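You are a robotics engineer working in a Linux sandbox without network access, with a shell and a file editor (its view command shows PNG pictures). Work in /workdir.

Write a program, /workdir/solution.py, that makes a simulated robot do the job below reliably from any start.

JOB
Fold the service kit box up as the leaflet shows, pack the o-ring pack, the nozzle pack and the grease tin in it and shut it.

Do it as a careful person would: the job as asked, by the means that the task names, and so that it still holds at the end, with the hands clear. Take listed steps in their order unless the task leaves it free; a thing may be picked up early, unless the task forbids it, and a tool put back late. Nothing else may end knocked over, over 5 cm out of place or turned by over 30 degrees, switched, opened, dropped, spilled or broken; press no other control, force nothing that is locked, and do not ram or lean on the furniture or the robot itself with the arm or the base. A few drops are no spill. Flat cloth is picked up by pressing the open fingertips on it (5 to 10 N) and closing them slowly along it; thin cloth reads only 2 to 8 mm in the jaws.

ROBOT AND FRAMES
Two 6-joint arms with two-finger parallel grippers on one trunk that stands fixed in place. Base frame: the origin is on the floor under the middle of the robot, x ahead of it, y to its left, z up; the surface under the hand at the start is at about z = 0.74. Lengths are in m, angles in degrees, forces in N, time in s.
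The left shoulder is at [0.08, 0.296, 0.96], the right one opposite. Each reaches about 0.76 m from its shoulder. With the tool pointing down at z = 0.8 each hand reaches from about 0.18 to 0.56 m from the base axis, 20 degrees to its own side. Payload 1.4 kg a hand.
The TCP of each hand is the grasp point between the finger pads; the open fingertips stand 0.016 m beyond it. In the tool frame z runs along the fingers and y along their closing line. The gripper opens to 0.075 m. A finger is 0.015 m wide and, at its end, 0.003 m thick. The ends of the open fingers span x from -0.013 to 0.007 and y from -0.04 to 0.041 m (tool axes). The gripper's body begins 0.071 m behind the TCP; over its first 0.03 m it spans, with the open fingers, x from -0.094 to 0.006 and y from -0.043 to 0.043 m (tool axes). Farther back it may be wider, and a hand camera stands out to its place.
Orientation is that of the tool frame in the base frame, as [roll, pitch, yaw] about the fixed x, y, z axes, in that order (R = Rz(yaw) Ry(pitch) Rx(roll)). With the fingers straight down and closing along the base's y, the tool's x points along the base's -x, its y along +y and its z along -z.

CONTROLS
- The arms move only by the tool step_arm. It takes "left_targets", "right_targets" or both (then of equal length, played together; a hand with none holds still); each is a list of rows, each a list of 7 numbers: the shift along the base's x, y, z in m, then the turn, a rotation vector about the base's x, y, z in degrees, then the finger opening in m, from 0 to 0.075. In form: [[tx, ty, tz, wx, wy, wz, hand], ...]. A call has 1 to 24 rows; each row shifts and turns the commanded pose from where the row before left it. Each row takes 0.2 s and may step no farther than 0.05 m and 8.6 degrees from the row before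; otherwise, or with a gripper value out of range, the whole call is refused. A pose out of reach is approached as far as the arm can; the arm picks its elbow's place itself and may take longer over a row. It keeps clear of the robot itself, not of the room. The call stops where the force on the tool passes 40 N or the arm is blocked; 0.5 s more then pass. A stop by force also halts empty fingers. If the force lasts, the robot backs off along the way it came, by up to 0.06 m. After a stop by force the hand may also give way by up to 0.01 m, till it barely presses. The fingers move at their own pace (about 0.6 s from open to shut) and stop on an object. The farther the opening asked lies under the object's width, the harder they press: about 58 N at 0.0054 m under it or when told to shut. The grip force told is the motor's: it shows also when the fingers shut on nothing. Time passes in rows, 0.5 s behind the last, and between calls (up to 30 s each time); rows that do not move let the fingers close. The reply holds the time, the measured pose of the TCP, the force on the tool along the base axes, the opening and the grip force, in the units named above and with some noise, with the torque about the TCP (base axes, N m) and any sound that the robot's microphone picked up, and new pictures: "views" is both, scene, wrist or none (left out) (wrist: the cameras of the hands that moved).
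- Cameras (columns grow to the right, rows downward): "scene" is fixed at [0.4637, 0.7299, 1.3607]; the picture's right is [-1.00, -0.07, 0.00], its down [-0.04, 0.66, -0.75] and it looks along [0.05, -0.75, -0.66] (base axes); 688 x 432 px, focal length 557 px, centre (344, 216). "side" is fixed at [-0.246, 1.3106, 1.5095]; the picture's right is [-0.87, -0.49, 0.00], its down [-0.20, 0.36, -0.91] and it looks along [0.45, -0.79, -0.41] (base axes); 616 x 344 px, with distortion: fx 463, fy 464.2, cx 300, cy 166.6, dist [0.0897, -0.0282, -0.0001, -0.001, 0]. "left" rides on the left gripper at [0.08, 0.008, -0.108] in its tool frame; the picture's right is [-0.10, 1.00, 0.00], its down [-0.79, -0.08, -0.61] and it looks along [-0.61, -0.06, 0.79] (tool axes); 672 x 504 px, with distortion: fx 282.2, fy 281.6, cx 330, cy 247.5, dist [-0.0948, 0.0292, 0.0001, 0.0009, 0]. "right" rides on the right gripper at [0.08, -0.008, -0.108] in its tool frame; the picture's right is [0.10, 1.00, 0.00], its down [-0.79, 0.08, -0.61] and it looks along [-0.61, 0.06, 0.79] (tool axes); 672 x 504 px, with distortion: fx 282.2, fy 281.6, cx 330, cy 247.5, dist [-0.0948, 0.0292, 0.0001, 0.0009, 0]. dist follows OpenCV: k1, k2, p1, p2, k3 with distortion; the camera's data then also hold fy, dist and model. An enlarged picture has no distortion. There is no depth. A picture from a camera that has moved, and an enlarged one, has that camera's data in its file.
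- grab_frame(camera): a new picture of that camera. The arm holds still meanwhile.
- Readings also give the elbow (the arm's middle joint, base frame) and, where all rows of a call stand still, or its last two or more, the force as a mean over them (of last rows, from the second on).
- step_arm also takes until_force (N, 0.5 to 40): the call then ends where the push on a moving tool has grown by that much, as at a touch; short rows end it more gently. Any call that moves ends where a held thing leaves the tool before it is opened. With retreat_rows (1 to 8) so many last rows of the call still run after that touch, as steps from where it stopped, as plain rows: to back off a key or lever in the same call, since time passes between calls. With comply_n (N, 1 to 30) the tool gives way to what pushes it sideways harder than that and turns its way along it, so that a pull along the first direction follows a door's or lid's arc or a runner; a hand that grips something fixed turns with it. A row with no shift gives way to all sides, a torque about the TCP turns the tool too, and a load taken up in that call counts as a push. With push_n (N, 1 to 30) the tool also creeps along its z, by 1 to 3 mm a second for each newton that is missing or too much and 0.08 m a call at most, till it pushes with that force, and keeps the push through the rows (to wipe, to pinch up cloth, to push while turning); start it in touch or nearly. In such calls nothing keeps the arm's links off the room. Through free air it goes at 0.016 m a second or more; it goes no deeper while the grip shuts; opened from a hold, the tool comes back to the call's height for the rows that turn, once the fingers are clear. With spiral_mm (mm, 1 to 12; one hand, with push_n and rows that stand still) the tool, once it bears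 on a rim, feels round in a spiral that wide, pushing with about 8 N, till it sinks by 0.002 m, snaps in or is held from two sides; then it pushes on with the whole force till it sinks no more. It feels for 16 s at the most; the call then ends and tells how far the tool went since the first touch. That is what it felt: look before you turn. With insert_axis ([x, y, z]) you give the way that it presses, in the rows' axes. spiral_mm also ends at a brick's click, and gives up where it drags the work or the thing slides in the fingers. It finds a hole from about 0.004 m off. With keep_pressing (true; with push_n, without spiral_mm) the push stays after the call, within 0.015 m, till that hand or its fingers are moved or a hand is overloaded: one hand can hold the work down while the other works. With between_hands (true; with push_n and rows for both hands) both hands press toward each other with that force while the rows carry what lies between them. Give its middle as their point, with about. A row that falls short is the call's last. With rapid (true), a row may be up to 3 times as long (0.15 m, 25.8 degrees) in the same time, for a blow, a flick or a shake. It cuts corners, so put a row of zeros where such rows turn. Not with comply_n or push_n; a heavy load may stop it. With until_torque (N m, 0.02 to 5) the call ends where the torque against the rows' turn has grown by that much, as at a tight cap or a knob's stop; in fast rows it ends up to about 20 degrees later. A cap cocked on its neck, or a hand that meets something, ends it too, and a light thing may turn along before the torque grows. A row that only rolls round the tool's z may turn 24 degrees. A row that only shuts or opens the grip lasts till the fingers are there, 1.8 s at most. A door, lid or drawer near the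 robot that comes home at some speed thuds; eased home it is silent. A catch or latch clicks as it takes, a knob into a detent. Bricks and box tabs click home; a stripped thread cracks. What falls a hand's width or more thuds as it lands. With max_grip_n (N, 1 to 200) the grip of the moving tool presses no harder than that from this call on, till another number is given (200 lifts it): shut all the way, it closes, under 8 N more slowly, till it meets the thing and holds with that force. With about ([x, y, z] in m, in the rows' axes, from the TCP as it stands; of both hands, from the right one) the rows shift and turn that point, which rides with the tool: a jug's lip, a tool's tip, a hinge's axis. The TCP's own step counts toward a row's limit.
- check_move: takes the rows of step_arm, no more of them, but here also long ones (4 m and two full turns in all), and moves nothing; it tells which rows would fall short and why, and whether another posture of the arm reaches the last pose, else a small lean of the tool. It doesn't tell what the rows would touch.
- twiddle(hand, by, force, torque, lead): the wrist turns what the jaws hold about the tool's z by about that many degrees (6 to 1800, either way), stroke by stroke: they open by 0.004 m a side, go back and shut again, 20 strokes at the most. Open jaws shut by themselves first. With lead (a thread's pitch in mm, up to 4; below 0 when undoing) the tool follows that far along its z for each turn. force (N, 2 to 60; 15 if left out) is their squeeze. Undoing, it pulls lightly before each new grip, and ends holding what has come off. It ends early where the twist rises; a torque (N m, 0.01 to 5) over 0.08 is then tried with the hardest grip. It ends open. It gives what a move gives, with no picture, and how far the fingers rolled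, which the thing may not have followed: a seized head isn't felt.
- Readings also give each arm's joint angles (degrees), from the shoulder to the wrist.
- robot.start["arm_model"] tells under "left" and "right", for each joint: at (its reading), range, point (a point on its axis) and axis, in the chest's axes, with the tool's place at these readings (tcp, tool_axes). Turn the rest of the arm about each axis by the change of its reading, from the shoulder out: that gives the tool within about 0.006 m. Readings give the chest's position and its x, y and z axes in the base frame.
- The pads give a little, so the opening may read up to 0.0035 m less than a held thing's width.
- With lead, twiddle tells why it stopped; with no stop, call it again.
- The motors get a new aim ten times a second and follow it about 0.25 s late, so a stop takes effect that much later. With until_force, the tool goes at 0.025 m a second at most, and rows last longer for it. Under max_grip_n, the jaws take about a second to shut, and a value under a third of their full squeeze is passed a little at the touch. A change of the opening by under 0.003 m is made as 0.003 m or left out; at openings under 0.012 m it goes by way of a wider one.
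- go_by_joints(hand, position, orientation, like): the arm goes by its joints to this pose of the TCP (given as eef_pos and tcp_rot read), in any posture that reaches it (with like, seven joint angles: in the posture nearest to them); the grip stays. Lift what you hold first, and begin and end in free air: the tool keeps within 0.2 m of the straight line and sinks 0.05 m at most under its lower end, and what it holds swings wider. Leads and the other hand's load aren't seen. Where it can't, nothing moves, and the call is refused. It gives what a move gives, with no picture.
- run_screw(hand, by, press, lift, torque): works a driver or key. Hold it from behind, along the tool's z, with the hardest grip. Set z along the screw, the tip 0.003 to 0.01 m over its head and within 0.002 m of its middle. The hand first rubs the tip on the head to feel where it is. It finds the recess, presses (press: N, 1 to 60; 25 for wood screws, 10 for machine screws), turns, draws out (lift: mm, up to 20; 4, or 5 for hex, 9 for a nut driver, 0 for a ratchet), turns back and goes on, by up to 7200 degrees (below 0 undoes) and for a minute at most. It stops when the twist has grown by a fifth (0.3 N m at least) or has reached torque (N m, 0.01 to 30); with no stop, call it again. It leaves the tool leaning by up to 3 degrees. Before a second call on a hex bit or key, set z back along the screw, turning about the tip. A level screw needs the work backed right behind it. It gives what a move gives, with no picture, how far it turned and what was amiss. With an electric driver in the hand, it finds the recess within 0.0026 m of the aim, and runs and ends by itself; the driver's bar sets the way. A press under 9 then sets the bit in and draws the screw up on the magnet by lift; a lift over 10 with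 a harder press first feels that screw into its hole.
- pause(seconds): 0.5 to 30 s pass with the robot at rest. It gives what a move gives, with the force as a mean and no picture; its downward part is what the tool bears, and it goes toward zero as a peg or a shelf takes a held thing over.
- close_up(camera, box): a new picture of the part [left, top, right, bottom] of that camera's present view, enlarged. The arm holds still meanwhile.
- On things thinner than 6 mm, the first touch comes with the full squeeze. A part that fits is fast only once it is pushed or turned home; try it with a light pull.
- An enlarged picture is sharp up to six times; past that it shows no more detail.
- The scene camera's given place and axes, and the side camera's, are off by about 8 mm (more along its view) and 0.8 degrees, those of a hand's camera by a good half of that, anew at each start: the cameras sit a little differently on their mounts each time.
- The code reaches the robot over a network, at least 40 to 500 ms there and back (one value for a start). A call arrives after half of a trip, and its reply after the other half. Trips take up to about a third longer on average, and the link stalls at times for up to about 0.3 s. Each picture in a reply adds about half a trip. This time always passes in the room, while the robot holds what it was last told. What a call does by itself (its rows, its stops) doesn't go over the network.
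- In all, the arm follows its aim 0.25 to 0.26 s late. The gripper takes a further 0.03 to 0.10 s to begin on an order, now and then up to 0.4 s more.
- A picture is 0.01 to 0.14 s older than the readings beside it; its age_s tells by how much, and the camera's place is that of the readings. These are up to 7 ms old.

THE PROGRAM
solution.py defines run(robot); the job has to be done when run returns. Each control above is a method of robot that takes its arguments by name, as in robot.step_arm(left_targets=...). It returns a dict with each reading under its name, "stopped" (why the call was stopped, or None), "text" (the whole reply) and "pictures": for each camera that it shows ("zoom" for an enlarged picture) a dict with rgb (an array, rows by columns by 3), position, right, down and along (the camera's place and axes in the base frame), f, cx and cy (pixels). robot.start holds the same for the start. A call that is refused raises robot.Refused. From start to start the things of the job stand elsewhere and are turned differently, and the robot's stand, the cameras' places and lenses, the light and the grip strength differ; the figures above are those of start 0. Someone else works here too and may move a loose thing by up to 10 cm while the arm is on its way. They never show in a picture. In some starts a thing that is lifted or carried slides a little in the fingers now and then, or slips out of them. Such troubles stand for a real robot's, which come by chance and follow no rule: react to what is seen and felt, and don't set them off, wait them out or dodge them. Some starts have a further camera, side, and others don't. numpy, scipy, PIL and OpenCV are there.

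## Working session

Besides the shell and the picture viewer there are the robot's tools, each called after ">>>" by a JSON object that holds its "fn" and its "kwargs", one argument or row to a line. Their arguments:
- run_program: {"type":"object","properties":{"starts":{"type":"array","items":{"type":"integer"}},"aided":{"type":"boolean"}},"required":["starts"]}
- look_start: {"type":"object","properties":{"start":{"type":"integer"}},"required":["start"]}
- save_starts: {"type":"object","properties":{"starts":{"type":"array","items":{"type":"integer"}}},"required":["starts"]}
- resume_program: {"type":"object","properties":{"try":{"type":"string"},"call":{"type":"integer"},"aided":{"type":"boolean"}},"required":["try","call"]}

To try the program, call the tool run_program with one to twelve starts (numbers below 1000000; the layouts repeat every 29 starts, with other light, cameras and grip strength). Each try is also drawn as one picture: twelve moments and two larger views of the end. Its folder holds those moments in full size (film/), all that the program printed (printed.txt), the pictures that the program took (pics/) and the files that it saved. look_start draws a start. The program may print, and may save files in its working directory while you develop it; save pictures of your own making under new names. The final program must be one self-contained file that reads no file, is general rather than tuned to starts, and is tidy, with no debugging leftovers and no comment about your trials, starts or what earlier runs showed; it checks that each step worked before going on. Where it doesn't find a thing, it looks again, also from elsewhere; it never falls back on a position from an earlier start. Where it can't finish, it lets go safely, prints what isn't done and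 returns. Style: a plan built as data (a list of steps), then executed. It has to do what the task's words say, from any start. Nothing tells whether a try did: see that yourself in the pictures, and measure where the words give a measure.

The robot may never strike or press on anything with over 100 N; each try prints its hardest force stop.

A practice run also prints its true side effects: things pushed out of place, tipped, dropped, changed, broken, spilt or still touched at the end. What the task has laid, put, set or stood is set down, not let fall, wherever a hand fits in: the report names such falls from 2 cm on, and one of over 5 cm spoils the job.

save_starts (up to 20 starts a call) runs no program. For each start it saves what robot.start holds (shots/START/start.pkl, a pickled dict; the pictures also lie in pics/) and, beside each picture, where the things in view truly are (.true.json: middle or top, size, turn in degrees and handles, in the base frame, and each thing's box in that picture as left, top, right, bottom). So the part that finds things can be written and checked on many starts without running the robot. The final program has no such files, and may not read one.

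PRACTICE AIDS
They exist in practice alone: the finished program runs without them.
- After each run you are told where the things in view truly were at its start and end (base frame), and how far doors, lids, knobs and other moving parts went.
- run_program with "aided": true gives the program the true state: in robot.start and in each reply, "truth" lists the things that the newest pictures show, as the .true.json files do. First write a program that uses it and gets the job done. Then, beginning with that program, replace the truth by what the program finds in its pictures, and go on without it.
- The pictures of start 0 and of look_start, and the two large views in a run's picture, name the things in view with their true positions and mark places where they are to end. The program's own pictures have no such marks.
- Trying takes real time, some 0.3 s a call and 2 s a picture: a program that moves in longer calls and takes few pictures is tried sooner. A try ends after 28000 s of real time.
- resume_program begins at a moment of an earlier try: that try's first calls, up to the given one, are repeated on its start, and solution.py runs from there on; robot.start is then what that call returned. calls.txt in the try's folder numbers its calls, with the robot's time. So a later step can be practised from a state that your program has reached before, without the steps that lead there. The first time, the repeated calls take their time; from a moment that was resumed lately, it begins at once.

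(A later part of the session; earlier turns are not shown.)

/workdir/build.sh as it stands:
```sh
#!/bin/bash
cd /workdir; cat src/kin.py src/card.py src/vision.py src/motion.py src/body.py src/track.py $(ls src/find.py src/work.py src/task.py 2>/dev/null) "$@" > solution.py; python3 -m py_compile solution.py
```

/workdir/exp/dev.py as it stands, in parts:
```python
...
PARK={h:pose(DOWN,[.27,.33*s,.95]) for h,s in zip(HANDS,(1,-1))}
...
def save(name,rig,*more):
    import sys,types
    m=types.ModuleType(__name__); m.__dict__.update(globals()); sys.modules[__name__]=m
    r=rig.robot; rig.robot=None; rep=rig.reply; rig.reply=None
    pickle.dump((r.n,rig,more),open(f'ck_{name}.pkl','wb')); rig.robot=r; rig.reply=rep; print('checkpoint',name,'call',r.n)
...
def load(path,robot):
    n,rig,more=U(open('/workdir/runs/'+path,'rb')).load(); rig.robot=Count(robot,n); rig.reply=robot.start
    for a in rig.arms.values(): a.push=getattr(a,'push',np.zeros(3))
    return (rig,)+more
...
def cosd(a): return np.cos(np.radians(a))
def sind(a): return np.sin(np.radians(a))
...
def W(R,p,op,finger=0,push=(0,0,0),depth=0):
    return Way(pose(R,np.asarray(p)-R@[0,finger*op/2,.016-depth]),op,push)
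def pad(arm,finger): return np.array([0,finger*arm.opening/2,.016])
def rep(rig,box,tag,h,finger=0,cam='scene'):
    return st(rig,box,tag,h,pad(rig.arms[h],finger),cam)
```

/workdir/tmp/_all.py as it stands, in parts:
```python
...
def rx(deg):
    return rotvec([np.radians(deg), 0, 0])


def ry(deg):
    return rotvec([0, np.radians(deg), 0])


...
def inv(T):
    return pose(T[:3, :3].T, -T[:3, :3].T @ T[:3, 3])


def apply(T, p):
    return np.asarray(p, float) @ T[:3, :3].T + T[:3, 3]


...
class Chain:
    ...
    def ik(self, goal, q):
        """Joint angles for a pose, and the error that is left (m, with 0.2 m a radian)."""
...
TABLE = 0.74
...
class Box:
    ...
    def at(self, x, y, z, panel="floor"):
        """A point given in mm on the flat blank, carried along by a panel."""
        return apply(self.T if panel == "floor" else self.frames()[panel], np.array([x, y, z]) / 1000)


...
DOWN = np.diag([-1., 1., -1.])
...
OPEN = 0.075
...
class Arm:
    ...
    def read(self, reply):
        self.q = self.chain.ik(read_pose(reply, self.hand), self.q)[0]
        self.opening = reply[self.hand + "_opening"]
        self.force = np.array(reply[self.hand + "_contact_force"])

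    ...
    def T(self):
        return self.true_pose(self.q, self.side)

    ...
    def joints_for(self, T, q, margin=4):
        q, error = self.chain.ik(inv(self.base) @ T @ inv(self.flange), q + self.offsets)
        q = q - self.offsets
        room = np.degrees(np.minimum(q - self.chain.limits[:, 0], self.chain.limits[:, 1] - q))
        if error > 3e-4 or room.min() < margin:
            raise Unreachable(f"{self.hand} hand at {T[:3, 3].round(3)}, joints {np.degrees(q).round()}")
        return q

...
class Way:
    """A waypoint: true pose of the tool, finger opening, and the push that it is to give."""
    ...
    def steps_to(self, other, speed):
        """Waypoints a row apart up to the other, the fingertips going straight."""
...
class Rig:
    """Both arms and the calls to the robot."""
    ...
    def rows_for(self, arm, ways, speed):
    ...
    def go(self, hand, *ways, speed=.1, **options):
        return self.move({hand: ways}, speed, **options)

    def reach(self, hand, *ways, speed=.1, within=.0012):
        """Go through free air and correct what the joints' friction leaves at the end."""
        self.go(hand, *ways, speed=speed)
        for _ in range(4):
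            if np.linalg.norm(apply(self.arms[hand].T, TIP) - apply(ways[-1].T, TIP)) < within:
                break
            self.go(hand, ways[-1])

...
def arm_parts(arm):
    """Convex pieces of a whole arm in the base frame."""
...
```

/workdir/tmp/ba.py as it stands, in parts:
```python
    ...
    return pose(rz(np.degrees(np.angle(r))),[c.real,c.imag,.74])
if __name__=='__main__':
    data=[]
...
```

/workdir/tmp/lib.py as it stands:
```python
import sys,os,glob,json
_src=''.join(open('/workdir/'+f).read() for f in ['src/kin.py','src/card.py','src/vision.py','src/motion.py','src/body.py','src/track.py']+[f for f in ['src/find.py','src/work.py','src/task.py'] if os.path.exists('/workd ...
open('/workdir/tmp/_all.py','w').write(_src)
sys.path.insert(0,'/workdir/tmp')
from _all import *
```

```bash
cd /workdir; cat > exp/e15.py <<'E'
def run(robot):
    rig,box=load('010_start2/ck_cal.pkl',robot); L,R=rig.arms['left'],rig.arms['right']; B=box.T[:3,:3]
    Rh=B@rx(20)@DOWN
    rig.reach('right',W(Rh,box.at(0,-112,12),0.))
    rig.go('right',W(Rh,box.at(0,-112,1),0.),speed=.02)
    rig.go('right',W(Rh,box.at(0,-112,3),0.,push=(0,0,-18)),speed=.02)
    op=.06; Rs=lambda t:B@rx(-t)@DOWN
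    def engage(f):
        rig.reach('left',W(Rs(6),box.at(0,137,8),op,1))
        rig.go('left',W(Rs(6),box.at(0,137,0),op,1),W(Rs(6),box.at(0,137,0),op,1,(0,0,-2)),speed=.02)
        z0=apply(inv(box.T),apply(L.T,pad(L,1)))[2]*1000
        rig.go('left',W(Rs(6),box.at(0,132,z0),op,1,B@[0,-1,-2]),W(Rs(6),box.at(0,132,z0),op,1,B@[0,-f,-2]),speed=.02); rep(rig,box,'in','left',1)
        return z0
    def way(a,f,k): return W(Rs(6-k*a),box.at(0,-86.5+218.3*cosd(a),z0+218.3*sind(a)),op,1,B@[0,-f*cosd(a),-f*sind(a)])
    z0=engage(5)
    rig.go('left',*[way(a,5,1) for a in (3,6,9)],speed=.05); rep(rig,box,'a9','left',1)
    for k in range(3): rig.robot.pause(seconds=5); rep(rig,box,' wait','left',1)
    rig.go('left',way(0,2,1),speed=.05); rig.go('left',W(Rs(6),box.at(0,140,10),op,1))
    z0=engage(6)
    rig.go('left',*[way(a,6,.7) for a in range(5,46,5)],speed=.07); rep(rig,box,'a45','left',1)
    rig.go('left',*[way(a,4,.7) for a in range(40,14,-5)],speed=.07); rep(rig,box,'a15','left',1)
    rig.go('left',W(Rs(0),box.at(0,160,60),op,1)); rig.go('right',W(Rh,box.at(0,-112,3),0.),W(Rh,box.at(0,-112,60),0.),speed=.04);  rep(rig,box,'free','left',1)
    save('set',rig,box)
E
./build.sh exp/dev.py exp/e15.py
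```

```text
(no output)
```

>>> {"fn": "resume_program", "kwargs": {
  "try": "010_start2",
  "call": 33,
  "aided": true
}}

```text
start 2: the program crashed; ended at 103 s after 30 calls; force stops 0; side effects: kit mailer right side is still touched; kit mailer left side is still touched; picture: runs/021_start2/film.png
truly, at the start (base frame, m): service kit box middle [0.372, -0.001, 0.741], turned -94.0 degrees; o-ring pack middle [0.488, 0.232, 0.749], turned -163.0 degrees; service kit box inside top [0.374, -0.001, 0.743], turned -94.0 degrees; nozzle pack middle [0.469, -0.18, 0.749], turned 25.0 degrees; grease tin middle [0.334, -0.26, 0.749], turned -130.0 degrees; service kit box right front ear middle [0.27, -0.103, 0.741], turned to -0.0 degrees (shut 90.0, open 0.0); service kit box left front ear middle [0.286, 0.115, 0.741], turned to -0.0 degrees (shut 90.0, open 0.0); service kit box right side middle [0.364, -0.11, 0.741], turned to 0.0 degrees (shut 90.0, open 0.0); service kit box left side middle [0.38, 0.108, 0.741], turned to 0.0 degrees (shut 90.0, open 0.0); service kit box front wall middle [0.281, 0.006, 0.741], turned to -0.0 degrees (shut 90.0, open 0.0); service kit box wall top middle [0.255, 0.008, 0.741], turned to -0.0 degrees (shut 90.0, open 0.0); service kit box inner wall middle [0.23, 0.01, 0.741], turned to 0.0 degrees (shut 90.0, open 0.0); service kit box left back ear middle [0.471, 0.101, 0.741], turned to 0.0 degrees (shut 90.0, open 0.0); service kit box right back ear middle [0.455, -0.116, 0.741], turned to 0.0 degrees (shut 90.0, open 0.0); service kit box back wall middle [0.464, -0.008, 0.741], turned to -0.0 degrees (shut 90.0, open 0.0); service kit box left lid wing middle [0.56, 0.084, 0.741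], turned to 0.0 degrees (shut 90.0, open 0.0)
truly, at the end (base frame, m): service kit box middle [0.372, -0.001, 0.742], turned -94.0 degrees; o-ring pack middle [0.488, 0.232, 0.749], turned -163.0 degrees; service kit box inside top [0.374, -0.001, 0.743], turned -94.0 degrees; nozzle pack middle [0.469, -0.18, 0.749], turned 25.0 degrees; grease tin middle [0.334, -0.26, 0.749], turned -130.0 degrees; service kit box right side middle [0.364, -0.11, 0.741], turned to -0.1 degrees (shut 90.0, open 0.0); service kit box left side middle [0.38, 0.108, 0.742], turned to -0.0 degrees (shut 90.0, open 0.0); service kit box right back ear middle [0.455, -0.117, 0.742], turned to 0.4 degrees (shut 90.0, open 0.0); service kit box left front ear middle [0.286, 0.114, 0.742], turned to -0.0 degrees (shut 90.0, open 0.0); service kit box left back ear middle [0.471, 0.101, 0.742], turned to 0.0 degrees (shut 90.0, open 0.0); service kit box right front ear middle [0.27, -0.103, 0.742], turned to 0.2 degrees (shut 90.0, open 0.0); service kit box front wall middle [0.281, 0.006, 0.742], turned to 0.5 degrees (shut 90.0, open 0.0); service kit box back wall middle [0.464, -0.008, 0.742], turned to 0.0 degrees (shut 90.0, open 0.0); service kit box wall top middle [0.255, 0.007, 0.742], turned to -0.0 degrees (shut 90.0, open 0.0); service kit box inner wall middle [0.23, 0.009, 0.742], turned to -0.0 degrees (shut 90.0, open 0.0); service kit box right lid wing middle [0.545, -0.113, 0.742], turned to 0.8 degrees (shut 90.0, open 0.0)
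truly, parts that move: service kit box right front ear turns from 90 (shut) to 0 (open) degrees: -0 at the start, -0 to 0.2 on the way, 0.2 at the end; service kit box left front ear turns from 90 (shut) to 0 (open) degrees: -0 at the start, -0 to -0 on the way, -0 at the end; service kit box right side turns from 90 (shut) to 0 (open) degrees: 0 at the start, -0.1 to 7.7 on the way, -0.1 at the end; service kit box left side turns from 90 (shut) to 0 (open) degrees: 0 at the start, 0 to 1.6 on the way, -0 at the end; service kit box front wall turns from 90 (shut) to 0 (open) degrees: -0 at the start, -0 to 0.5 on the way, 0.5 at the end; service kit box wall top turns from 90 (shut) to 0 (open) degrees: -0 at the start, -0 to -0 on the way, -0 at the end; service kit box inner wall turns from 90 (shut) to 0 (open) degrees: 0 at the start, 0 to 0 on the way, -0 at the end; service kit box left back ear turns from 90 (shut) to 0 (open) degrees: 0 at the start, 0 to 0 on the way, 0 at the end
in [ -1.8 129.5   0. ] z[ -0.5 -11.3 -99.4] F[ 0.2 -4.4 -2.2] o60.5  box[ 4.9 -0.   1. ] -94.0 t0
a9 [ -1.6 126.9  29.4] z[ -0.5   4.1 -99.9] F[ 0.  -4.2  0.9] o60.5 right side=7.3 left side=1.5 back wall=2.2 box[ 5. -1. 13.] -94.0 t7
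 wait [ -1.6 126.9  29.4] z[ -0.5   4.1 -99.9] F[ 0.  -4.2  0.9] o60.5 right side=7.6 left side=1.6 back wall=2.3 box[ 5. -1. 13.] -94.0 t8
 wait [ -1.6 126.9  29.4] z[ -0.5   4.1 -99.9] F[ 0.  -4.2  0.9] o60.5 right side=7.7 left side=1.6 back wall=2.3 box[ 5. -1. 13.] -94.0 t8
 wait [ -1.6 126.9  29.4] z[ -0.5   4.1 -99.9] F[ 0.  -4.2  0.9] o60.5 right side=7.7 left side=1.6 back wall=2.3 box[ 5. -1. 13.] -94.0 t8
in [ -1.3 128.8   0. ] z[ -0.7 -11.3 -99.4] F[ 0.5 -5.4 -1.7] o60.5  box[ 4.9 -0.   2. ] -94.0 t0
Traceback (most recent call last):
  File "solution.py", line 802, in run
    rig.go('left',*[way(a,6,.7) for a in range(5,46,5)],speed=.07); rep(rig,box,'a45','left',1)
    ~~~~~~^^^^^^^^^^^^^^^^^^^^^^^^^^^^^^^^^^^^^^^^^^^^^^^^^^^^^^^^
  File "solution.py", line 390, in go
    return self.move({hand: ways}, speed, **options)
           ~~~~~~~~~^^^^^^^^^^^^^^^^^^^^^^^^^^^^^^^^
  File "solution.py", line 373, in move
    plans = {hand: self.rows_for(self.arms[hand], ways, speed) for hand, ways in paths.items()}
                   ~~~~~~~~~~~~~^^^^^^^^^^^^^^^^^^^^^^^^^^^^^^
  File "solution.py", line 362, in rows_for
    aims, side = arm.aims_along(dense[1:])
                 ~~~~~~~~~~~~~~^^^^^^^^^^^
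  File "solution.py", line 311, in aims_along
    q = self.joints_for(way.T, q)
  File "solution.py", line 295, in joints_for
    raise Unreachable(f"{self.hand} hand at {T[:3, 3].round(3)}, joints {np.degrees(q).round()}")
<run_path>.Unreachable: left hand at [0.4 0.1 0.9], joints [ 42.  53.  53.  85. 106.  39.]
```

```bash
cd /workdir; cat > tmp/dry.py <<'E'
"""Offline dry run: python dry.py exp/eNN.py  (kinematics and clearances only)"""
import sys
from lib import *
import _all as A
from scipy.spatial import ConvexHull
def hull(part):
    h=ConvexHull(part); e={tuple(sorted((a,b))) for s in h.simplices for a,b in ((s[0],s[1]),(s[1],s[2]),(s[0],s[2]))}
    pts=np.vstack([np.linspace(part[a],part[b],int(np.linalg.norm(part[a]-part[b])/.012)+2) for a,b in e])
    return h.equations,pts,part.mean(0),np.linalg.norm(part-part.mean(0),axis=1).max()
def gap(a,b):
    if np.linalg.norm(a[2]-b[2])>a[3]+b[3]+.03: return .03
    return min((b[1]@a[0][:,:3].T+a[0][:,3]).max(1).min(),(a[1]@b[0][:,:3].T+b[0][:,3]).max(1).min())
NAMES=['rail','body','stalk','cam']+['f+']*4+['b+']+['f-']*4+['b-']+['upper','fore','wrist','w2']
LOG={}
def note(k,v,what):
    if k not in LOG or v<LOG[k][0]: LOG[k]=(v,what)
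def check(rig):
    P={h:arm_parts(a) for h,a in rig.arms.items()}; H={h:[hull(p) for p in P[h]] for h in P}
    for i,a in enumerate(H['left']):
        for j,b in enumerate(H['right']): note('arms',gap(a,b),NAMES[i]+'/'+NAMES[j])
    for h in P:
        for n,p in zip(NAMES,P[h]):
            if n[0]!='f' or n=='fore': note('table',p[:,2].min()-TABLE,h+n)
            if n not in('upper','fore'):
                s=hull(p)[1]; s=s[(s[:,2]<.89)&(s[:,2]>.83)]
                if len(s): note('board',s[:,0].min()-.145,h+n)
        a=rig.arms[h]; room=np.degrees(np.minimum(a.q-a.chain.limits[:,0],a.chain.limits[:,1]-a.q)); note('joint '+h,room.min()/1000,room.argmin()+1)
class Robot:
    Refused=Exception
    def __init__(s,start=None): s.start=start
    def pause(s,**k): return dict(text='',stopped=None)
    def grab_frame(s,**k): return dict(text='',stopped=None,truth=[])
def move(self,paths,speed=.1,**o):
    plans={h:self.rows_for(self.arms[h],w,speed) for h,w in paths.items()}
    dense={}
    for h,ways in paths.items():
        a=self.arms[h]; d=[Way(a.T,a.grip,a.push)]
        for w in ways: d+=d[-1].steps_to(w,speed)
        dense[h]=d[1:]
    n=max(map(len,dense.values()))
    for k in range(n):
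        for h,d in dense.items():
            a=self.arms[h]; w=d[min(k,len(d)-1)]; a.side=np.zeros(6); a.q=a.joints_for(w.T,a.q); a.opening=a.grip=w.opening; a.push=w.push
        if k%3==0 or k==n-1: check(self)
    for h in paths: self.arms[h].aim=plans[h][1][0]
    A.CLOCK=getattr(A,'CLOCK',0)+n*.2+1.2
    return True
def grip(self,h,o,**k): self.arms[h].opening=self.arms[h].grip=o
def rep(rig,box,tag,*a,**k):
    print(tag,' '.join(f'{k}={v*1000:.0f}({w})' for k,(v,w) in LOG.items() if v<(.012 if k[0]=='j' else .025))); LOG.clear()
A.Rig.move=move; A.Rig.grip=grip; A.rep=rep; A.save=lambda *a:None; A.zoom=lambda *a:None; A.handzoom=A.zoom; A.tbox=lambda rig,box,*a,**k:box; A.DRY=True
if __name__=='__main__':
    exec(open('/workdir/'+sys.argv[1]).read(),A.__dict__); A.run(Robot()); rep(None,None,'end'); print('time',A.CLOCK)
E
sed -i 's/way(a,6,.7)/way(a,6,.3)/; s/way(a,4,.7)/way(a,4,.3)/; /z0=engage(5)/,/way(0,2,1)/d' exp/e15.py; cd tmp; python3 dry.py exp/e15.py; python3 -c "
from lib import *
class F: start=None; Refused=None
rig,box=load('010_start2/ck_cal.pkl',F); print(np.degrees(rig.arms['left'].chain.limits).T)"; cd ..; ./build.sh exp/dev.py exp/e15.py
```

```text
in 
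a45 joint left=8(4)
a15 joint left=11(4)
free 
end 
time 30.599999999999998
[[-148.  -88.    2.  -88.    2. -118.]
 [ 173.  118.  175.   88.  178.  118.]]
```

>>> {"fn": "resume_program", "kwargs": {
  "try": "010_start2",
  "call": 33,
  "aided": true
}}

```text
start 2: the program ran to its end; ended at 85 s after 18 calls; force stops 0; side effects: none; picture: runs/022_start2/film.png
truly, at the start (base frame, m): service kit box middle [0.372, -0.001, 0.741], turned -94.0 degrees; o-ring pack middle [0.488, 0.232, 0.749], turned -163.0 degrees; service kit box inside top [0.374, -0.001, 0.743], turned -94.0 degrees; nozzle pack middle [0.469, -0.18, 0.749], turned 25.0 degrees; grease tin middle [0.334, -0.26, 0.749], turned -130.0 degrees; service kit box right front ear middle [0.27, -0.103, 0.741], turned to -0.0 degrees (shut 90.0, open 0.0); service kit box left front ear middle [0.286, 0.115, 0.741], turned to -0.0 degrees (shut 90.0, open 0.0); service kit box right side middle [0.364, -0.11, 0.741], turned to 0.0 degrees (shut 90.0, open 0.0); service kit box left side middle [0.38, 0.108, 0.741], turned to 0.0 degrees (shut 90.0, open 0.0); service kit box front wall middle [0.281, 0.006, 0.741], turned to -0.0 degrees (shut 90.0, open 0.0); service kit box wall top middle [0.255, 0.008, 0.741], turned to -0.0 degrees (shut 90.0, open 0.0); service kit box inner wall middle [0.23, 0.01, 0.741], turned to 0.0 degrees (shut 90.0, open 0.0); service kit box left back ear middle [0.471, 0.101, 0.741], turned to 0.0 degrees (shut 90.0, open 0.0); service kit box right back ear middle [0.455, -0.116, 0.741], turned to 0.0 degrees (shut 90.0, open 0.0); service kit box back wall middle [0.464, -0.008, 0.741], turned to -0.0 degrees (shut 90.0, open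 0.0); service kit box left lid wing middle [0.56, 0.084, 0.741], turned to 0.0 degrees (shut 90.0, open 0.0)
truly, at the end (base frame, m): service kit box middle [0.373, 0.0, 0.742], turned -94.0 degrees; o-ring pack middle [0.488, 0.232, 0.749], turned -163.0 degrees; service kit box inside top [0.374, -0.001, 0.743], turned -94.0 degrees; nozzle pack middle [0.469, -0.18, 0.749], turned 25.0 degrees; grease tin middle [0.334, -0.26, 0.749], turned -130.0 degrees; service kit box right side middle [0.364, -0.109, 0.746], turned to 12.7 degrees (shut 90.0, open 0.0); service kit box left side middle [0.381, 0.108, 0.742], turned to 1.3 degrees (shut 90.0, open 0.0); service kit box right front ear middle [0.271, -0.102, 0.747], turned to 0.4 degrees (shut 90.0, open 0.0); service kit box right back ear middle [0.455, -0.115, 0.747], turned to 0.5 degrees (shut 90.0, open 0.0); service kit box left back ear middle [0.472, 0.101, 0.742], turned to 0.0 degrees (shut 90.0, open 0.0); service kit box left front ear middle [0.287, 0.115, 0.742], turned to -0.0 degrees (shut 90.0, open 0.0); service kit box front wall middle [0.281, 0.006, 0.742], turned to 1.0 degrees (shut 90.0, open 0.0); service kit box back wall middle [0.464, -0.007, 0.742], turned to -0.0 degrees (shut 90.0, open 0.0); service kit box wall top middle [0.255, 0.008, 0.742], turned to -0.0 degrees (shut 90.0, open 0.0); service kit box inner wall middle [0.23, 0.01, 0.743], turned to -0.0 degrees (shut 90.0, open 0.0); service kit box left lid wing middle [0.56, 0.085, 0.742], turned to -0.0 degrees (shut 90.0, open 0.0)
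truly, parts that move: service kit box right front ear turns from 90 (shut) to 0 (open) degrees: -0 at the start, -0 to 0.4 on the way, 0.4 at the end; service kit box left front ear turns from 90 (shut) to 0 (open) degrees: -0 at the start, -0 to -0 on the way, -0 at the end; service kit box right side turns from 90 (shut) to 0 (open) degrees: 0 at the start, -0.1 to 40.3 on the way, 12.7 at the end; service kit box left side turns from 90 (shut) to 0 (open) degrees: 0 at the start, 0 to 7.5 on the way, 1.3 at the end; service kit box front wall turns from 90 (shut) to 0 (open) degrees: -0 at the start, -0 to 1.9 on the way, 1 at the end; service kit box wall top turns from 90 (shut) to 0 (open) degrees: -0 at the start, -0 to -0 on the way, -0 at the end; service kit box inner wall turns from 90 (shut) to 0 (open) degrees: 0 at the start, 0 to 0 on the way, -0 at the end; service kit box left back ear turns from 90 (shut) to 0 (open) degrees: 0 at the start, 0 to 0 on the way, 0 at the end
in [ -2.  129.5  -0.1] z[ -0.6 -11.1 -99.4] F[ 0.3 -5.4 -2.1] o60.5  box[5.9 0.1 1. ] -94.0 t0
a45 [ -2.   71.8 146.7] z[ -1.6  15.  -98.9] F[ 0.1 -4.7 -1.6] o60.5 right side=40.3 left side=7.5 back wall=12.0 front wall=1.9 right wing=5.7 box[  5.4 -21.   58. ] -94.0 t41
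a15 [ -2.3 121.9  55. ] z[  -1.1   -2.9 -100. ] F[ 0.7 -3.3  0.2] o60.3 right side=14.0 left side=2.2 front wall=1.9 back wall=2.9 right wing=2.8 box[ 5. -2. 22.] -94.0 t14
free [  2.  160.2  60.4] z[   0.9   -0.7 -100. ] F[-0.6 -0.  -0.8] o60.0 right side=12.7 left side=1.3 front wall=1.0 box[5.8 1.1 2. ] -94.0 t0
checkpoint set call 51
```

```bash
cd /workdir/tmp; cat > k1.py <<'E'
from lib import *
class F: start=None; Refused=None
rig,box=load('010_start2/ck_cal.pkl',F); L=rig.arms['left']
def room(T):
    q0=np.radians([-30,50,80,50,90,-30])*[1,1,1,1,1,1]
    best=-99
    for q0 in (L.q,):
        q,e=L.chain.ik(T,q0); r=np.degrees(np.minimum(q-L.chain.limits[:,0],L.chain.limits[:,1]-q))
        best=max(best,r.min() if e<3e-4 else -e*1000)
    return best
for x,yh in ((.35,.0865),(.38,.0865),(.41,.0865),(.52,.082),(.55,.082),(.58,.082)):
    print('x',x)
    for pitch in (0,10,20,25,30,40,50):
        print('  pitch',pitch,[round(room(W(rx(al-90)@ry(-pitch)@DOWN,[x,yh+.022*cosd(al),.7415+.022*sind(al)],0).T)) for al in (35,45,60,90,110,130,140,150,155)])
E
python3 k1.py
```

```text
x 0.35
  pitch 0 [34, 44, 58, 46, 25, -23, -99, -99, -99]
  pitch 10 [37, 41, 46, 59, 37, 9, -68, -99, -99]
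  pitch 20 [29, 30, 35, 55, 49, 21, 4, -99, -99]
  pitch 25 [24, 25, 30, 50, 55, 27, 10, -61, -99]
  pitch 30 [19, 21, 26, 45, 53, 33, 17, -13, -99]
  pitch 40 [-19, 14, 18, 37, 46, 34, 30, 12, 2]
  pitch 50 [-99, -43, 13, 30, 38, 28, 23, 19, 17]
x 0.38
  pitch 0 [34, 44, 59, 42, 21, -83, -99, -99, -99]
  pitch 10 [37, 47, 54, 56, 34, 5, -99, -99, -99]
  pitch 20 [36, 37, 42, 61, 47, 20, 1, -99, -99]
  pitch 25 [31, 32, 37, 56, 54, 27, 9, -99, -99]
  pitch 30 [27, 28, 32, 51, 53, 34, 17, -23, -99]
  pitch 40 [5, 21, 24, 42, 47, 34, 29, 15, 3]
  pitch 50 [-78, 1, 19, 34, 40, 28, 22, 18, 16]
x 0.41
  pitch 0 [34, 44, 59, 38, 16, -99, -99, -99, -99]
  pitch 10 [37, 47, 62, 52, 31, -18, -99, -99, -99]
  pitch 20 [42, 45, 50, 67, 45, 17, -34, -99, -99]
  pitch 25 [39, 40, 44, 63, 53, 25, 7, -79, -99]
  pitch 30 [33, 35, 39, 57, 54, 34, 17, -63, -86]
  pitch 40 [13, 27, 31, 48, 48, 34, 28, 18, 5]
  pitch 50 [-27, 8, 25, 39, 42, 28, 22, 17, 14]
x 0.52
  pitch 0 [33, 43, 35, -18, -40, -80, -99, -99, -99]
  pitch 10 [36, 46, 58, 31, -19, -53, -77, -99, -99]
  pitch 20 [41, 51, 66, 52, 28, -38, -52, -69, -72]
  pitch 25 [45, 54, 69, 61, 40, -15, -36, -63, -80]
  pitch 30 [48, 57, 69, 70, 51, 18, -26, -44, -59]
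  pitch 40 [36, 48, 58, 69, 51, 35, 28, -7, -19]
  pitch 50 [20, 31, 45, 63, 48, 32, 25, 18, 15]
x 0.55
  pitch 0 [33, 29, -2, -40, -70, -92, -99, -99, -99]
  pitch 10 [36, 46, 50, -4, -45, -69, -89, -99, -99]
  pitch 20 [41, 51, 65, 46, -8, -57, -70, -88, -99]
  pitch 25 [44, 54, 68, 56, 32, -38, -63, -78, -84]
  pitch 30 [48, 57, 70, 66, 46, -18, -30, -61, -69]
  pitch 40 [42, 53, 67, 70, 52, 36, 25, -21, -32]
  pitch 50 [26, 36, 50, 66, 49, 33, 26, 19, 16]
x 0.58
  pitch 0 [-21, -21, -30, -68, -98, -99, -99, -99, -99]
  pitch 10 [36, 46, 38, -27, -69, -91, -99, -99, -99]
  pitch 20 [41, 50, 58, 36, -30, -77, -90, -99, -99]
  pitch 25 [44, 53, 62, 49, -11, -58, -83, -98, -99]
  pitch 30 [48, 56, 65, 60, 34, -38, -61, -83, -92]
  pitch 40 [48, 58, 69, 66, 53, 31, -16, -36, -45]
  pitch 50 [32, 42, 55, 67, 50, 35, 27, 20, 17]
```

```bash
cd /workdir; cat > exp/e16.py <<'E'
def run(robot):
    rig,box=load('022_start2/ck_set.pkl',robot); L,R=rig.arms['left'],rig.arms['right']; B=box.T[:3,:3]
    def Rg(s,al,pitch): return B@rx(s*(al-90))@ry(-pitch)@DOWN
    def G(s,al,r,pitch,op=0.,push=(0,0,0),up=0,x=0): return W(Rg(s,al,pitch),box.at(x,s*(86.5+r*cosd(al)),1.5+r*sind(al)+up),op,0,push)
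    rig.go('left',Way(PARK['left'],OPEN),speed=.15)
    s=-1; h='right'; op=.02; Rw=Rg(s,38,0)
    rig.reach(h,W(Rg(s,70,0),box.at(0,s*125,60),op,s),W(Rw,box.at(0,s*140,30),op,s),W(Rw,box.at(0,s*138,8),op,s))
    rig.go(h,W(Rw,box.at(0,s*136,1.5),op,s,(0,0,-1)),speed=.02); rep(rig,box,'down',h,s)
    rig.go(h,W(Rw,box.at(0,s*118,1.8),op,s,(0,0,-.5)),speed=.02); rep(rig,box,'in',h,s)
    rig.go(h,G(s,38,30,0,.006),speed=.02); rep(rig,box,'raised',h,s)
    rig.grip(h,0.); rep(rig,box,'shut',h,s)
    rig.go(h,*[G(s,al,30,0,push=(0,0,-2)) for al in range(45,106,10)],speed=.08); rep(rig,box,'105',h,s)
    rig.go(h,*[G(s,al,30,0) for al in range(95,54,-10)],speed=.08); rep(rig,box,'55',h,s)
    rig.grip(h,.02); rig.reach(h,G(s,55,22,28,.02)); rep(rig,box,'regrip',h,s); rig.grip(h,0.)
    rig.go(h,*[G(s,al,22,28,push=(0,0,-3)) for al in range(62,143,10)],speed=.08); rig.robot.pause(seconds=15); rep(rig,box,'142',h,s)
    rig.go(h,*[G(s,al,22,28) for al in range(132,81,-10)],speed=.08); rep(rig,box,'82',h,s)
    rig.go(h,G(s,70,22,28,up=10),speed=.05); rep(rig,box,'70',h,s)
    rig.go(h,G(s,60,22,28,up=10),speed=.05); rep(rig,box,'60',h,s)
    save('right',rig,box)
E
cd tmp; python3 dry.py exp/e16.py; cd ..; ./build.sh exp/dev.py exp/e16.py
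```

```text
down table=24(rightrail)
in table=24(rightrail)
raised 
shut 
105 
55 
regrip Traceback (most recent call last):
  File "/workdir/tmp/dry.py", line 53, in <module>
    exec(open('/workdir/'+sys.argv[1]).read(),A.__dict__); A.run(Robot()); rep(None,None,'end'); print('time',A.CLOCK)
                                                           ~~~~~^^^^^^^^^
  File "<string>", line 15, in run
  File "/workdir/tmp/_all.py", line 390, in go
    return self.move({hand: ways}, speed, **options)
           ~~~~~~~~~^^^^^^^^^^^^^^^^^^^^^^^^^^^^^^^^
  File "/workdir/tmp/dry.py", line 34, in move
    plans={h:self.rows_for(self.arms[h],w,speed) for h,w in paths.items()}
             ~~~~~~~~~~~~~^^^^^^^^^^^^^^^^^^^^^^
  File "/workdir/tmp/_all.py", line 362, in rows_for
    aims, side = arm.aims_along(dense[1:])
                 ~~~~~~~~~~~~~~^^^^^^^^^^^
  File "/workdir/tmp/_all.py", line 311, in aims_along
    q = self.joints_for(way.T, q)
  File "/workdir/tmp/_all.py", line 295, in joints_for
    raise Unreachable(f"{self.hand} hand at {T[:3, 3].round(3)}, joints {np.degrees(q).round()}")
_all.Unreachable: right hand at [ 0.4 -0.1  0.8], joints [ 54.  74.  54.  84. 137.  57.]
```

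>>> {"fn": "resume_program", "kwargs": {
  "try": "022_start2",
  "call": 51,
  "aided": true
}}

```text
start 2: the program crashed; ended at 116 s after 23 calls; force stops 0; side effects: kit mailer right side is still touched; picture: runs/023_start2/film.png
truly, at the start (base frame, m): service kit box middle [0.372, -0.001, 0.741], turned -94.0 degrees; o-ring pack middle [0.488, 0.232, 0.749], turned -163.0 degrees; service kit box inside top [0.374, -0.001, 0.743], turned -94.0 degrees; nozzle pack middle [0.469, -0.18, 0.749], turned 25.0 degrees; grease tin middle [0.334, -0.26, 0.749], turned -130.0 degrees; service kit box right front ear middle [0.27, -0.103, 0.741], turned to -0.0 degrees (shut 90.0, open 0.0); service kit box left front ear middle [0.286, 0.115, 0.741], turned to -0.0 degrees (shut 90.0, open 0.0); service kit box right side middle [0.364, -0.11, 0.741], turned to 0.0 degrees (shut 90.0, open 0.0); service kit box left side middle [0.38, 0.108, 0.741], turned to 0.0 degrees (shut 90.0, open 0.0); service kit box front wall middle [0.281, 0.006, 0.741], turned to -0.0 degrees (shut 90.0, open 0.0); service kit box wall top middle [0.255, 0.008, 0.741], turned to -0.0 degrees (shut 90.0, open 0.0); service kit box inner wall middle [0.23, 0.01, 0.741], turned to 0.0 degrees (shut 90.0, open 0.0); service kit box left back ear middle [0.471, 0.101, 0.741], turned to 0.0 degrees (shut 90.0, open 0.0); service kit box right back ear middle [0.455, -0.116, 0.741], turned to 0.0 degrees (shut 90.0, open 0.0); service kit box back wall middle [0.464, -0.008, 0.741], turned to -0.0 degrees (shut 90.0, open 0.0); service kit box left lid wing middle [0.56, 0.084, 0.741], turned to 0.0 degrees (shut 90.0, open 0.0)
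truly, at the end (base frame, m): service kit box middle [0.377, 0.003, 0.742], turned -94.0 degrees; o-ring pack middle [0.488, 0.232, 0.749], turned -163.0 degrees; service kit box inside top [0.378, 0.003, 0.743], turned -94.0 degrees; nozzle pack middle [0.469, -0.18, 0.749], turned 25.0 degrees; grease tin middle [0.334, -0.26, 0.749], turned -130.0 degrees; service kit box right side middle [0.37, -0.097, 0.76], turned to 54.2 degrees (shut 90.0, open 0.0); service kit box right front ear middle [0.276, -0.09, 0.76], turned to 0.4 degrees (shut 90.0, open 0.0); service kit box right back ear middle [0.461, -0.103, 0.761], turned to 0.4 degrees (shut 90.0, open 0.0); service kit box front wall middle [0.285, 0.009, 0.742], turned to 0.5 degrees (shut 90.0, open 0.0); service kit box back wall middle [0.468, -0.004, 0.742], turned to -0.2 degrees (shut 90.0, open 0.0); service kit box wall top middle [0.259, 0.011, 0.742], turned to -0.0 degrees (shut 90.0, open 0.0); service kit box inner wall middle [0.234, 0.013, 0.742], turned to -0.0 degrees (shut 90.0, open 0.0); service kit box right lid wing middle [0.551, -0.108, 0.742], turned to 1.4 degrees (shut 90.0, open 0.0); service kit box lid middle [0.555, -0.01, 0.742], turned to -0.0 degrees (shut 90.0, open 0.0); service kit box left side middle [0.384, 0.112, 0.742], turned to 1.0 degrees (shut 90.0, open 0.0); service kit box left front ear middle [0.29, 0.118, 0.742], turned to 0.4 degrees (shut 90.0, open 0.0)
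truly, parts that move: service kit box right front ear turns from 90 (shut) to 0 (open) degrees: -0 at the start, -0 to 0.4 on the way, 0.4 at the end; service kit box left front ear turns from 90 (shut) to 0 (open) degrees: -0 at the start, -0 to 0.4 on the way, 0.4 at the end; service kit box right side turns from 90 (shut) to 0 (open) degrees: 0 at the start, -0.1 to 102.1 on the way, 54.2 at the end; service kit box left side turns from 90 (shut) to 0 (open) degrees: 0 at the start, 0 to 7.5 on the way, 1 at the end; service kit box front wall turns from 90 (shut) to 0 (open) degrees: -0 at the start, -0 to 1.9 on the way, 0.5 at the end; service kit box wall top turns from 90 (shut) to 0 (open) degrees: -0 at the start, -0 to -0 on the way, -0 at the end; service kit box inner wall turns from 90 (shut) to 0 (open) degrees: 0 at the start, 0 to 0 on the way, -0 at the end; service kit box left back ear turns from 90 (shut) to 0 (open) degrees: 0 at the start, 0 to 0.9 on the way, 0.9 at the end
down [  -0.1 -137.9    2.2] z[  0.3  78.4 -62.1] F[ 0.   1.6 -2. ] o20.0 right side=12.7 front wall=1.0 right wing=1.4 left side=1.3 box[5.8 1.1 2. ] -94.0 t0
in [   1.5 -130.1    2.6] z[  1.4  78.2 -62.4] F[ 0.4  9.4 -5.4] o20.0 right side=12.7 front wall=1.0 right wing=1.4 left side=1.3 box[5.8 1.1 2. ] -94.0 t0
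  call 59 ['stopped in row 7 (right hand): the held thing left the tool; the commanded pose is now the']
raised [   2.7 -112.1   18. ] z[  1.1  79.2 -61.1] F[-0.2  0.3 -0.5] o6.0 right side=18.7 right wing=1.4 left side=1.2 box[9.2 9.3 6. ] -94.0 t2
shut [   2.  -109.8   21.2] z[  0.9  79.7 -60.4] F[-0.1  0.  -1. ] o2.1 right side=35.8 right wing=1.4 left side=1.4 box[7.4 6.2 2. ] -94.0 t0
105 [  4.7 -68.9  35.2] z[  2.3 -22.6 -97.4] F[-0.1 -1.2 -3.5] o2.1 right side=102.1 right wing=1.4 left side=1.1 box[ 9.9 13.4  1. ] -93.0 t0
55 [   4.7 -104.    29. ] z[  1.2  58.3 -81.2] F[-0.4  1.  -1.6] o1.8 right side=53.9 right wing=1.4 left side=1.1 box[9.6 4.4 2. ] -93.0 t0
regrip [   1.2 -106.9   14.2] z[ 47.   50.6 -72.3] F[0.  0.1 0.1] o20.0 right side=49.2 right wing=1.4 left side=1.1 box[7.6 4.2 1. ] -94.0 t0
Traceback (most recent call last):
  File "solution.py", line 797, in run
    rig.go(h,*[G(s,al,22,28,push=(0,0,-3)) for al in range(62,143,10)],speed=.08); rig.robot.pause(seconds=15); rep(rig,box,'142',h,s)
    ~~~~~~^^^^^^^^^^^^^^^^^^^^^^^^^^^^^^^^^^^^^^^^^^^^^^^^^^^^^^^^^^^^^^^^^^^^^^^
  File "solution.py", line 390, in go
    return self.move({hand: ways}, speed, **options)
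           ~~~~~~~~~^^^^^^^^^^^^^^^^^^^^^^^^^^^^^^^^
  File "solution.py", line 373, in move
    plans = {hand: self.rows_for(self.arms[hand], ways, speed) for hand, ways in paths.items()}
                   ~~~~~~~~~~~~~^^^^^^^^^^^^^^^^^^^^^^^^^^^^^^
  File "solution.py", line 362, in rows_for
    aims, side = arm.aims_along(dense[1:])
                 ~~~~~~~~~~~~~~^^^^^^^^^^^
  File "solution.py", line 311, in aims_along
    q = self.joints_for(way.T, q)
  File "solution.py", line 295, in joints_for
    raise Unreachable(f"{self.hand} hand at {T[:3, 3].round(3)}, joints {np.degrees(q).round()}")
<run_path>.Unreachable: right hand at [ 0.4 -0.1  0.8], joints [ 54.  74.  54.  84. 137.  57.]
```

```bash
cd /workdir; cat > exp/e16.py <<'E'
def run(robot):
    rig,box=load('022_start2/ck_set.pkl',robot); L,R=rig.arms['left'],rig.arms['right']; B=box.T[:3,:3]
    def Rg(s,al,pitch): return B@rx(s*(al-90))@ry(-pitch)@DOWN
    def G(s,al,r,pitch,op=0.,push=(0,0,0),up=0,x=0): return W(Rg(s,al,pitch),box.at(x,s*(86.5+r*cosd(al)),1.5+r*sind(al)+up),op,0,push)
    rig.go('left',Way(PARK['left'],OPEN),speed=.15)
    s=-1; h='right'; op=.014; Rw=Rg(s,38,0)
    rig.reach(h,W(Rg(s,70,0),box.at(0,s*125,60),op,s),W(Rw,box.at(0,s*140,30),op,s),W(Rw,box.at(0,s*138,8),op,s))
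    rig.reach(h,W(Rw,box.at(0,s*136,4),op,s),speed=.02); rep(rig,box,'down',h,s)
    rig.go(h,W(Rw,box.at(0,s*120,4),op,s),speed=.02); rep(rig,box,'in',h,s)
    def fold(h,s,r):
        rig.go(h,G(s,38,r,0,op),speed=.03)
        rig.grip(h,0.); rep(rig,box,'shut',h,s)
        rig.go(h,*[G(s,al,r,0,push=(0,0,-2)) for al in range(45,106,10)],speed=.08)
        rig.go(h,*[G(s,al,r,0) for al in range(95,49,-9)],speed=.08); rep(rig,box,'50',h,s)
        rig.grip(h,.016); rig.reach(h,G(s,50,22,33,.016)); rep(rig,box,'regrip',h,s); rig.grip(h,0.)
        rig.go(h,*[G(s,al,22,33,push=(0,0,-3)) for al in range(61,142,10)],speed=.08); rig.robot.pause(seconds=15); rep(rig,box,'141',h,s)
        rig.go(h,*[G(s,al,22,33) for al in range(132,81,-10)],speed=.08); rep(rig,box,'82',h,s)
    fold(h,s,32)
    rig.go(h,G(s,70,22,33,up=10),speed=.05); rep(rig,box,'70',h,s)
    rig.go(h,G(s,60,22,33,up=10),speed=.05); rep(rig,box,'60',h,s)
    save('right',rig,box)
    Rw=Rg(1,38,0)
    rig.reach('left',W(Rw,box.at(0,165,60),OPEN,1),W(Rw,box.at(0,160,12),OPEN,1),W(Rw,box.at(0,110,6),OPEN,1)); rep(rig,box,'under','left',1)
    rig.go(h,G(s,82,22,33),speed=.05); rig.grip(h,.03); rig.go(h,G(s,82,90,33,.03),Way(PARK[h],OPEN)); rep(rig,box,'laid','left',1)
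    rig.go('left',W(Rw,box.at(0,110,6),.025,1),speed=.02)
    op=.02
    fold('left',1,22)
    rig.grip('left',.03); rig.go('left',G(1,82,90,33,.03),Way(PARK['left'],OPEN)); rep(rig,box,'done','left',1)
    save('sides',rig,box)
E
cd tmp; python3 dry.py exp/e16.py; cd ..; ./build.sh exp/dev.py exp/e16.py
```

```text
down table=24(rightrail)
in table=24(rightrail)
shut 
50 
regrip 
141 table=20(rightrail)
82 
70 
60 
under 
laid 
shut 
50 
regrip 
141 table=20(leftrail)
82 
done 
end 
time 72.40000000000002
```

>>> {"fn": "resume_program", "kwargs": {
  "try": "022_start2",
  "call": 51,
  "aided": true
}}

```text
start 2: the program ran to its end; ended at 209 s after 62 calls; force stops 0; side effects: none; picture: runs/024_start2/film.png
truly, at the start (base frame, m): service kit box middle [0.372, -0.001, 0.741], turned -94.0 degrees; o-ring pack middle [0.488, 0.232, 0.749], turned -163.0 degrees; service kit box inside top [0.374, -0.001, 0.743], turned -94.0 degrees; nozzle pack middle [0.469, -0.18, 0.749], turned 25.0 degrees; grease tin middle [0.334, -0.26, 0.749], turned -130.0 degrees; service kit box right front ear middle [0.27, -0.103, 0.741], turned to -0.0 degrees (shut 90.0, open 0.0); service kit box left front ear middle [0.286, 0.115, 0.741], turned to -0.0 degrees (shut 90.0, open 0.0); service kit box right side middle [0.364, -0.11, 0.741], turned to 0.0 degrees (shut 90.0, open 0.0); service kit box left side middle [0.38, 0.108, 0.741], turned to 0.0 degrees (shut 90.0, open 0.0); service kit box front wall middle [0.281, 0.006, 0.741], turned to -0.0 degrees (shut 90.0, open 0.0); service kit box wall top middle [0.255, 0.008, 0.741], turned to -0.0 degrees (shut 90.0, open 0.0); service kit box inner wall middle [0.23, 0.01, 0.741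], turned to 0.0 degrees (shut 90.0, open 0.0); service kit box left back ear middle [0.471, 0.101, 0.741], turned to 0.0 degrees (shut 90.0, open 0.0); service kit box right back ear middle [0.455, -0.116, 0.741], turned to 0.0 degrees (shut 90.0, open 0.0); service kit box back wall middle [0.464, -0.008, 0.741], turned to -0.0 degrees (shut 90.0, open 0.0); service kit box left lid wing middle [0.56, 0.084, 0.741], turned to 0.0 degrees (shut 90.0, open 0.0)
truly, at the end (base frame, m): service kit box middle [0.371, -0.002, 0.741], turned -93.0 degrees; o-ring pack middle [0.488, 0.232, 0.749], turned -163.0 degrees; service kit box inside top [0.372, -0.002, 0.743], turned -93.0 degrees; nozzle pack middle [0.469, -0.18, 0.749], turned 25.0 degrees; grease tin middle [0.334, -0.26, 0.749], turned -130.0 degrees; adjusting knob middle [0.405, -0.57, 0.853], turned -90.0 degrees; folded work t-shirt middle [0.378, 0.553, 0.769], turned -89.0 degrees; service kit box left front ear middle [0.282, 0.112, 0.742], turned to 0.5 degrees (shut 90.0, open 0.0); service kit box right front ear middle [0.272, -0.088, 0.764], turned to -0.9 degrees (shut 90.0, open 0.0); service kit box right side middle [0.366, -0.092, 0.764], turned to 81.4 degrees (shut 90.0, open 0.0); folded work t-shirt middle [0.385, 0.556, 0.749], turned -91.0 degrees; service kit box left side middle [0.376, 0.107, 0.742], turned to 0.0 degrees (shut 90.0, open 0.0); service kit box right back ear middle [0.457, -0.097, 0.764], turned to -0.9 degrees (shut 90.0, open 0.0); service kit box left back ear middle [0.467, 0.102, 0.742], turned to 0.7 degrees (shut 90.0, open 0.0); service kit box wall top middle [0.253, 0.004, 0.742], turned to -0.0 degrees (shut 90.0, open 0.0); service kit box front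 wall middle [0.279, 0.003, 0.742], turned to 0.4 degrees (shut 90.0, open 0.0)
truly, parts that move: service kit box right front ear turns from 90 (shut) to 0 (open) degrees: -0 at the start, -6.9 to 0.4 on the way, -0.9 at the end; service kit box left front ear turns from 90 (shut) to 0 (open) degrees: -0 at the start, -0 to 0.5 on the way, 0.5 at the end; service kit box right side turns from 90 (shut) to 0 (open) degrees: 0 at the start, 0 to 139.5 on the way, 81.4 at the end; service kit box left side turns from 90 (shut) to 0 (open) degrees: 0 at the start, 0 to 1.3 on the way, 0 at the end; service kit box front wall turns from 90 (shut) to 0 (open) degrees: -0 at the start, -0 to 1 on the way, 0.4 at the end; service kit box wall top turns from 90 (shut) to 0 (open) degrees: -0 at the start, -0 to -0 on the way, -0 at the end; service kit box inner wall turns from 90 (shut) to 0 (open) degrees: 0 at the start, 0 to 0 on the way, -0 at the end; service kit box left back ear turns from 90 (shut) to 0 (open) degrees: 0 at the start, 0 to 0.8 on the way, 0.7 at the end
down [   0.1 -136.9    3.7] z[  0.2  78.6 -61.8] F[-0.   0.5 -0.1] o14.0 right side=12.7 front wall=1.0 right wing=1.4 left side=1.3 box[5.8 1.1 2. ] -94.0 t0
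in [  -1.1 -121.5    3.3] z[  0.4  78.6 -61.9] F[-0.4  0.6 -0.3] o14.0 right side=13.1 right wing=1.4 left side=1.3 box[5.7 2.1 2. ] -94.0 t0
shut [   0.7 -111.6   23.1] z[ -0.3  79.7 -60.4] F[ 0.3  0.6 -1. ] o2.1 right side=35.6 right wing=1.4 left side=1.3 box[7.7 3.2 3. ] -94.0 t1
50 [  -1.1 -109.7   26.5] z[  0.1  64.3 -76.6] F[-0.2  1.4 -1.6] o1.8 right side=49.6 right wing=1.4 left side=1.2 box[5.9 0.1 2. ] -94.0 t0
regrip [  -3.1 -108.4   11.6] z[ 53.9  53.7 -64.9] F[ 0.6  0.8 -0.8] o15.9 right side=45.4 right wing=1.4 left side=1.2 box[ 3.  -1.2  1. ] -95.0 t0
141 [ -2.  -65.6  16.1] z[ 54.7 -63.9 -54.1] F[ 0.6 -2.  -4. ] o2.3 right side=139.5 right front ear=-6.9 right back ear=-7.2 left side=1.1 right wing=1.4 box[3.4 6.9 2. ] -93.0 t0
82 [ -2.6 -91.5  23.5] z[ 54.   11.6 -83.4] F[ 1.2  0.6 -2.1] o2.1 right side=81.9 right wing=1.4 left side=1.1 box[ 0.9 -0.3  2. ] -94.0 t0
70 [ -3.9 -98.4  28.8] z[ 53.6  27.5 -79.8] F[ 0.5  0.5 -0.2] o2.1 right side=68.6 right wing=1.4 left side=1.1 box[ 1.1 -3.3  6. ] -94.0 t2
60 [  -4.3 -102.7   26.6] z[ 53.5  40.5 -74.1] F[ 1.4  1.9 -1.8] o2.1 right side=59.2 right wing=1.4 left side=1.1 box[ 1.2 -4.3  6. ] -95.0 t2
checkpoint right call 83
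under [ -0.8 108.8   6.6] z[  0.2 -79.  -61.3] F[-0.4  0.4 -0. ] o72.9 right side=58.8 box[ 1.2 -4.3  6. ] -95.0 t2
laid [ -0.6 109.9   6.6] z[  0.5 -79.  -61.3] F[-0.5 -0.2 -0.3] o72.9 right side=81.4 box[2.7 1.8 2. ] -94.0 t0
shut [ -4.5 104.3  13.2] z[ -0.9 -78.8 -61.6] F[ 0.4 -0.   0.2] o0.0 right side=81.4 box[1.8 1.8 2. ] -94.0 t0
50 [ -1.  101.6  16.9] z[ -0.1 -63.9 -76.9] F[-0.  -0.1  0.3] o0.0 right side=81.4 box[1.8 1.8 2. ] -94.0 t0
regrip [ -0.1 106.7  12.7] z[ 54.4 -53.9 -64.3] F[-0.3  0.4  0.5] o16.1 right side=81.4 box[ 4.1 -3.1  2. ] -93.0 t0
141 [-0.5 64.4  7.3] z[ 54.2  64.1 -54.3] F[-0.1  0.2 -0.9] o0.0 right side=81.4 box[ 4.  -2.1  1. ] -93.0 t0
82 [-0.6 91.5 21.9] z[ 54.4 -10.9 -83.2] F[-0.5 -0.1  0.7] o0.0 right side=81.4 box[ 4.  -1.1  1. ] -93.0 t0
done [-124.2  359.9  193.6] z[   0.4   -0.2 -100. ] F[-0.2 -0.  -0.6] o75.0 right side=81.4 box[ 4.  -1.1  1. ] -93.0 t0
checkpoint sides call 113
```

```bash
cd /workdir; cat > exp/e17.py <<'E'
def run(robot):
    rig,box=load('024_start2/ck_right.pkl',robot); L,R=rig.arms['left'],rig.arms['right']; B=box.T[:3,:3]
    def Rg(s,al,pitch): return B@rx(s*(al-90))@ry(-pitch)@DOWN
    def G(s,al,r,pitch,op=0.,push=(0,0,0),up=0,x=0): return W(Rg(s,al,pitch),box.at(x,s*(86.5+r*cosd(al)),1.5+r*sind(al)+up),op,0,push)
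    s=-1; h='right'
    for al in (50,42,35):
        rig.go(h,G(s,al,22,33,up=15),speed=.05); rep(rig,box,f'{al}',h,s)
    def fold(h,s,r):
        rig.go(h,G(s,38,r,0,op),speed=.03)
        rig.grip(h,0.); rep(rig,box,'shut',h,s)
        rig.go(h,*[G(s,al,r,0,push=(0,0,-2)) for al in range(45,106,10)],speed=.08)
        rig.go(h,*[G(s,al,r,0) for al in range(95,49,-9)],speed=.08); rep(rig,box,'50',h,s)
        rig.grip(h,.016); rig.reach(h,G(s,50,22,33,.016)); rep(rig,box,'regrip',h,s); rig.grip(h,0.)
        rig.go(h,*[G(s,al,22,33,push=(0,0,-3)) for al in range(61,142,10)],speed=.08); rig.robot.pause(seconds=15); rep(rig,box,'141',h,s)
        rig.go(h,*[G(s,al,22,33) for al in range(132,81,-10)],speed=.08); rep(rig,box,'82',h,s)
    Rw=Rg(1,38,0)
    rig.reach('left',W(Rw,box.at(0,165,60),OPEN,1),W(Rw,box.at(0,160,12),OPEN,1),W(Rw,box.at(0,110,6),OPEN,1)); rep(rig,box,'under','left',1)
    rig.go(h,G(s,76,22,33),speed=.05); rig.grip(h,.03); rig.go(h,G(s,76,90,33,.03),Way(PARK[h],OPEN)); rep(rig,box,'laid','left',1)
    rig.go('left',W(Rw,box.at(0,110,6),.025,1),speed=.02)
    op=.02
    fold('left',1,22)
    rig.grip('left',.03); rig.go('left',G(1,82,90,33,.03),Way(PARK['left'],OPEN)); rep(rig,box,'done','left',1)
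    save('sides',rig,box)
E
cd tmp; python3 dry.py exp/e17.py | head -4; cd ..; ./build.sh exp/dev.py exp/e17.py
```

```text
50 
42 
35 
under 
```

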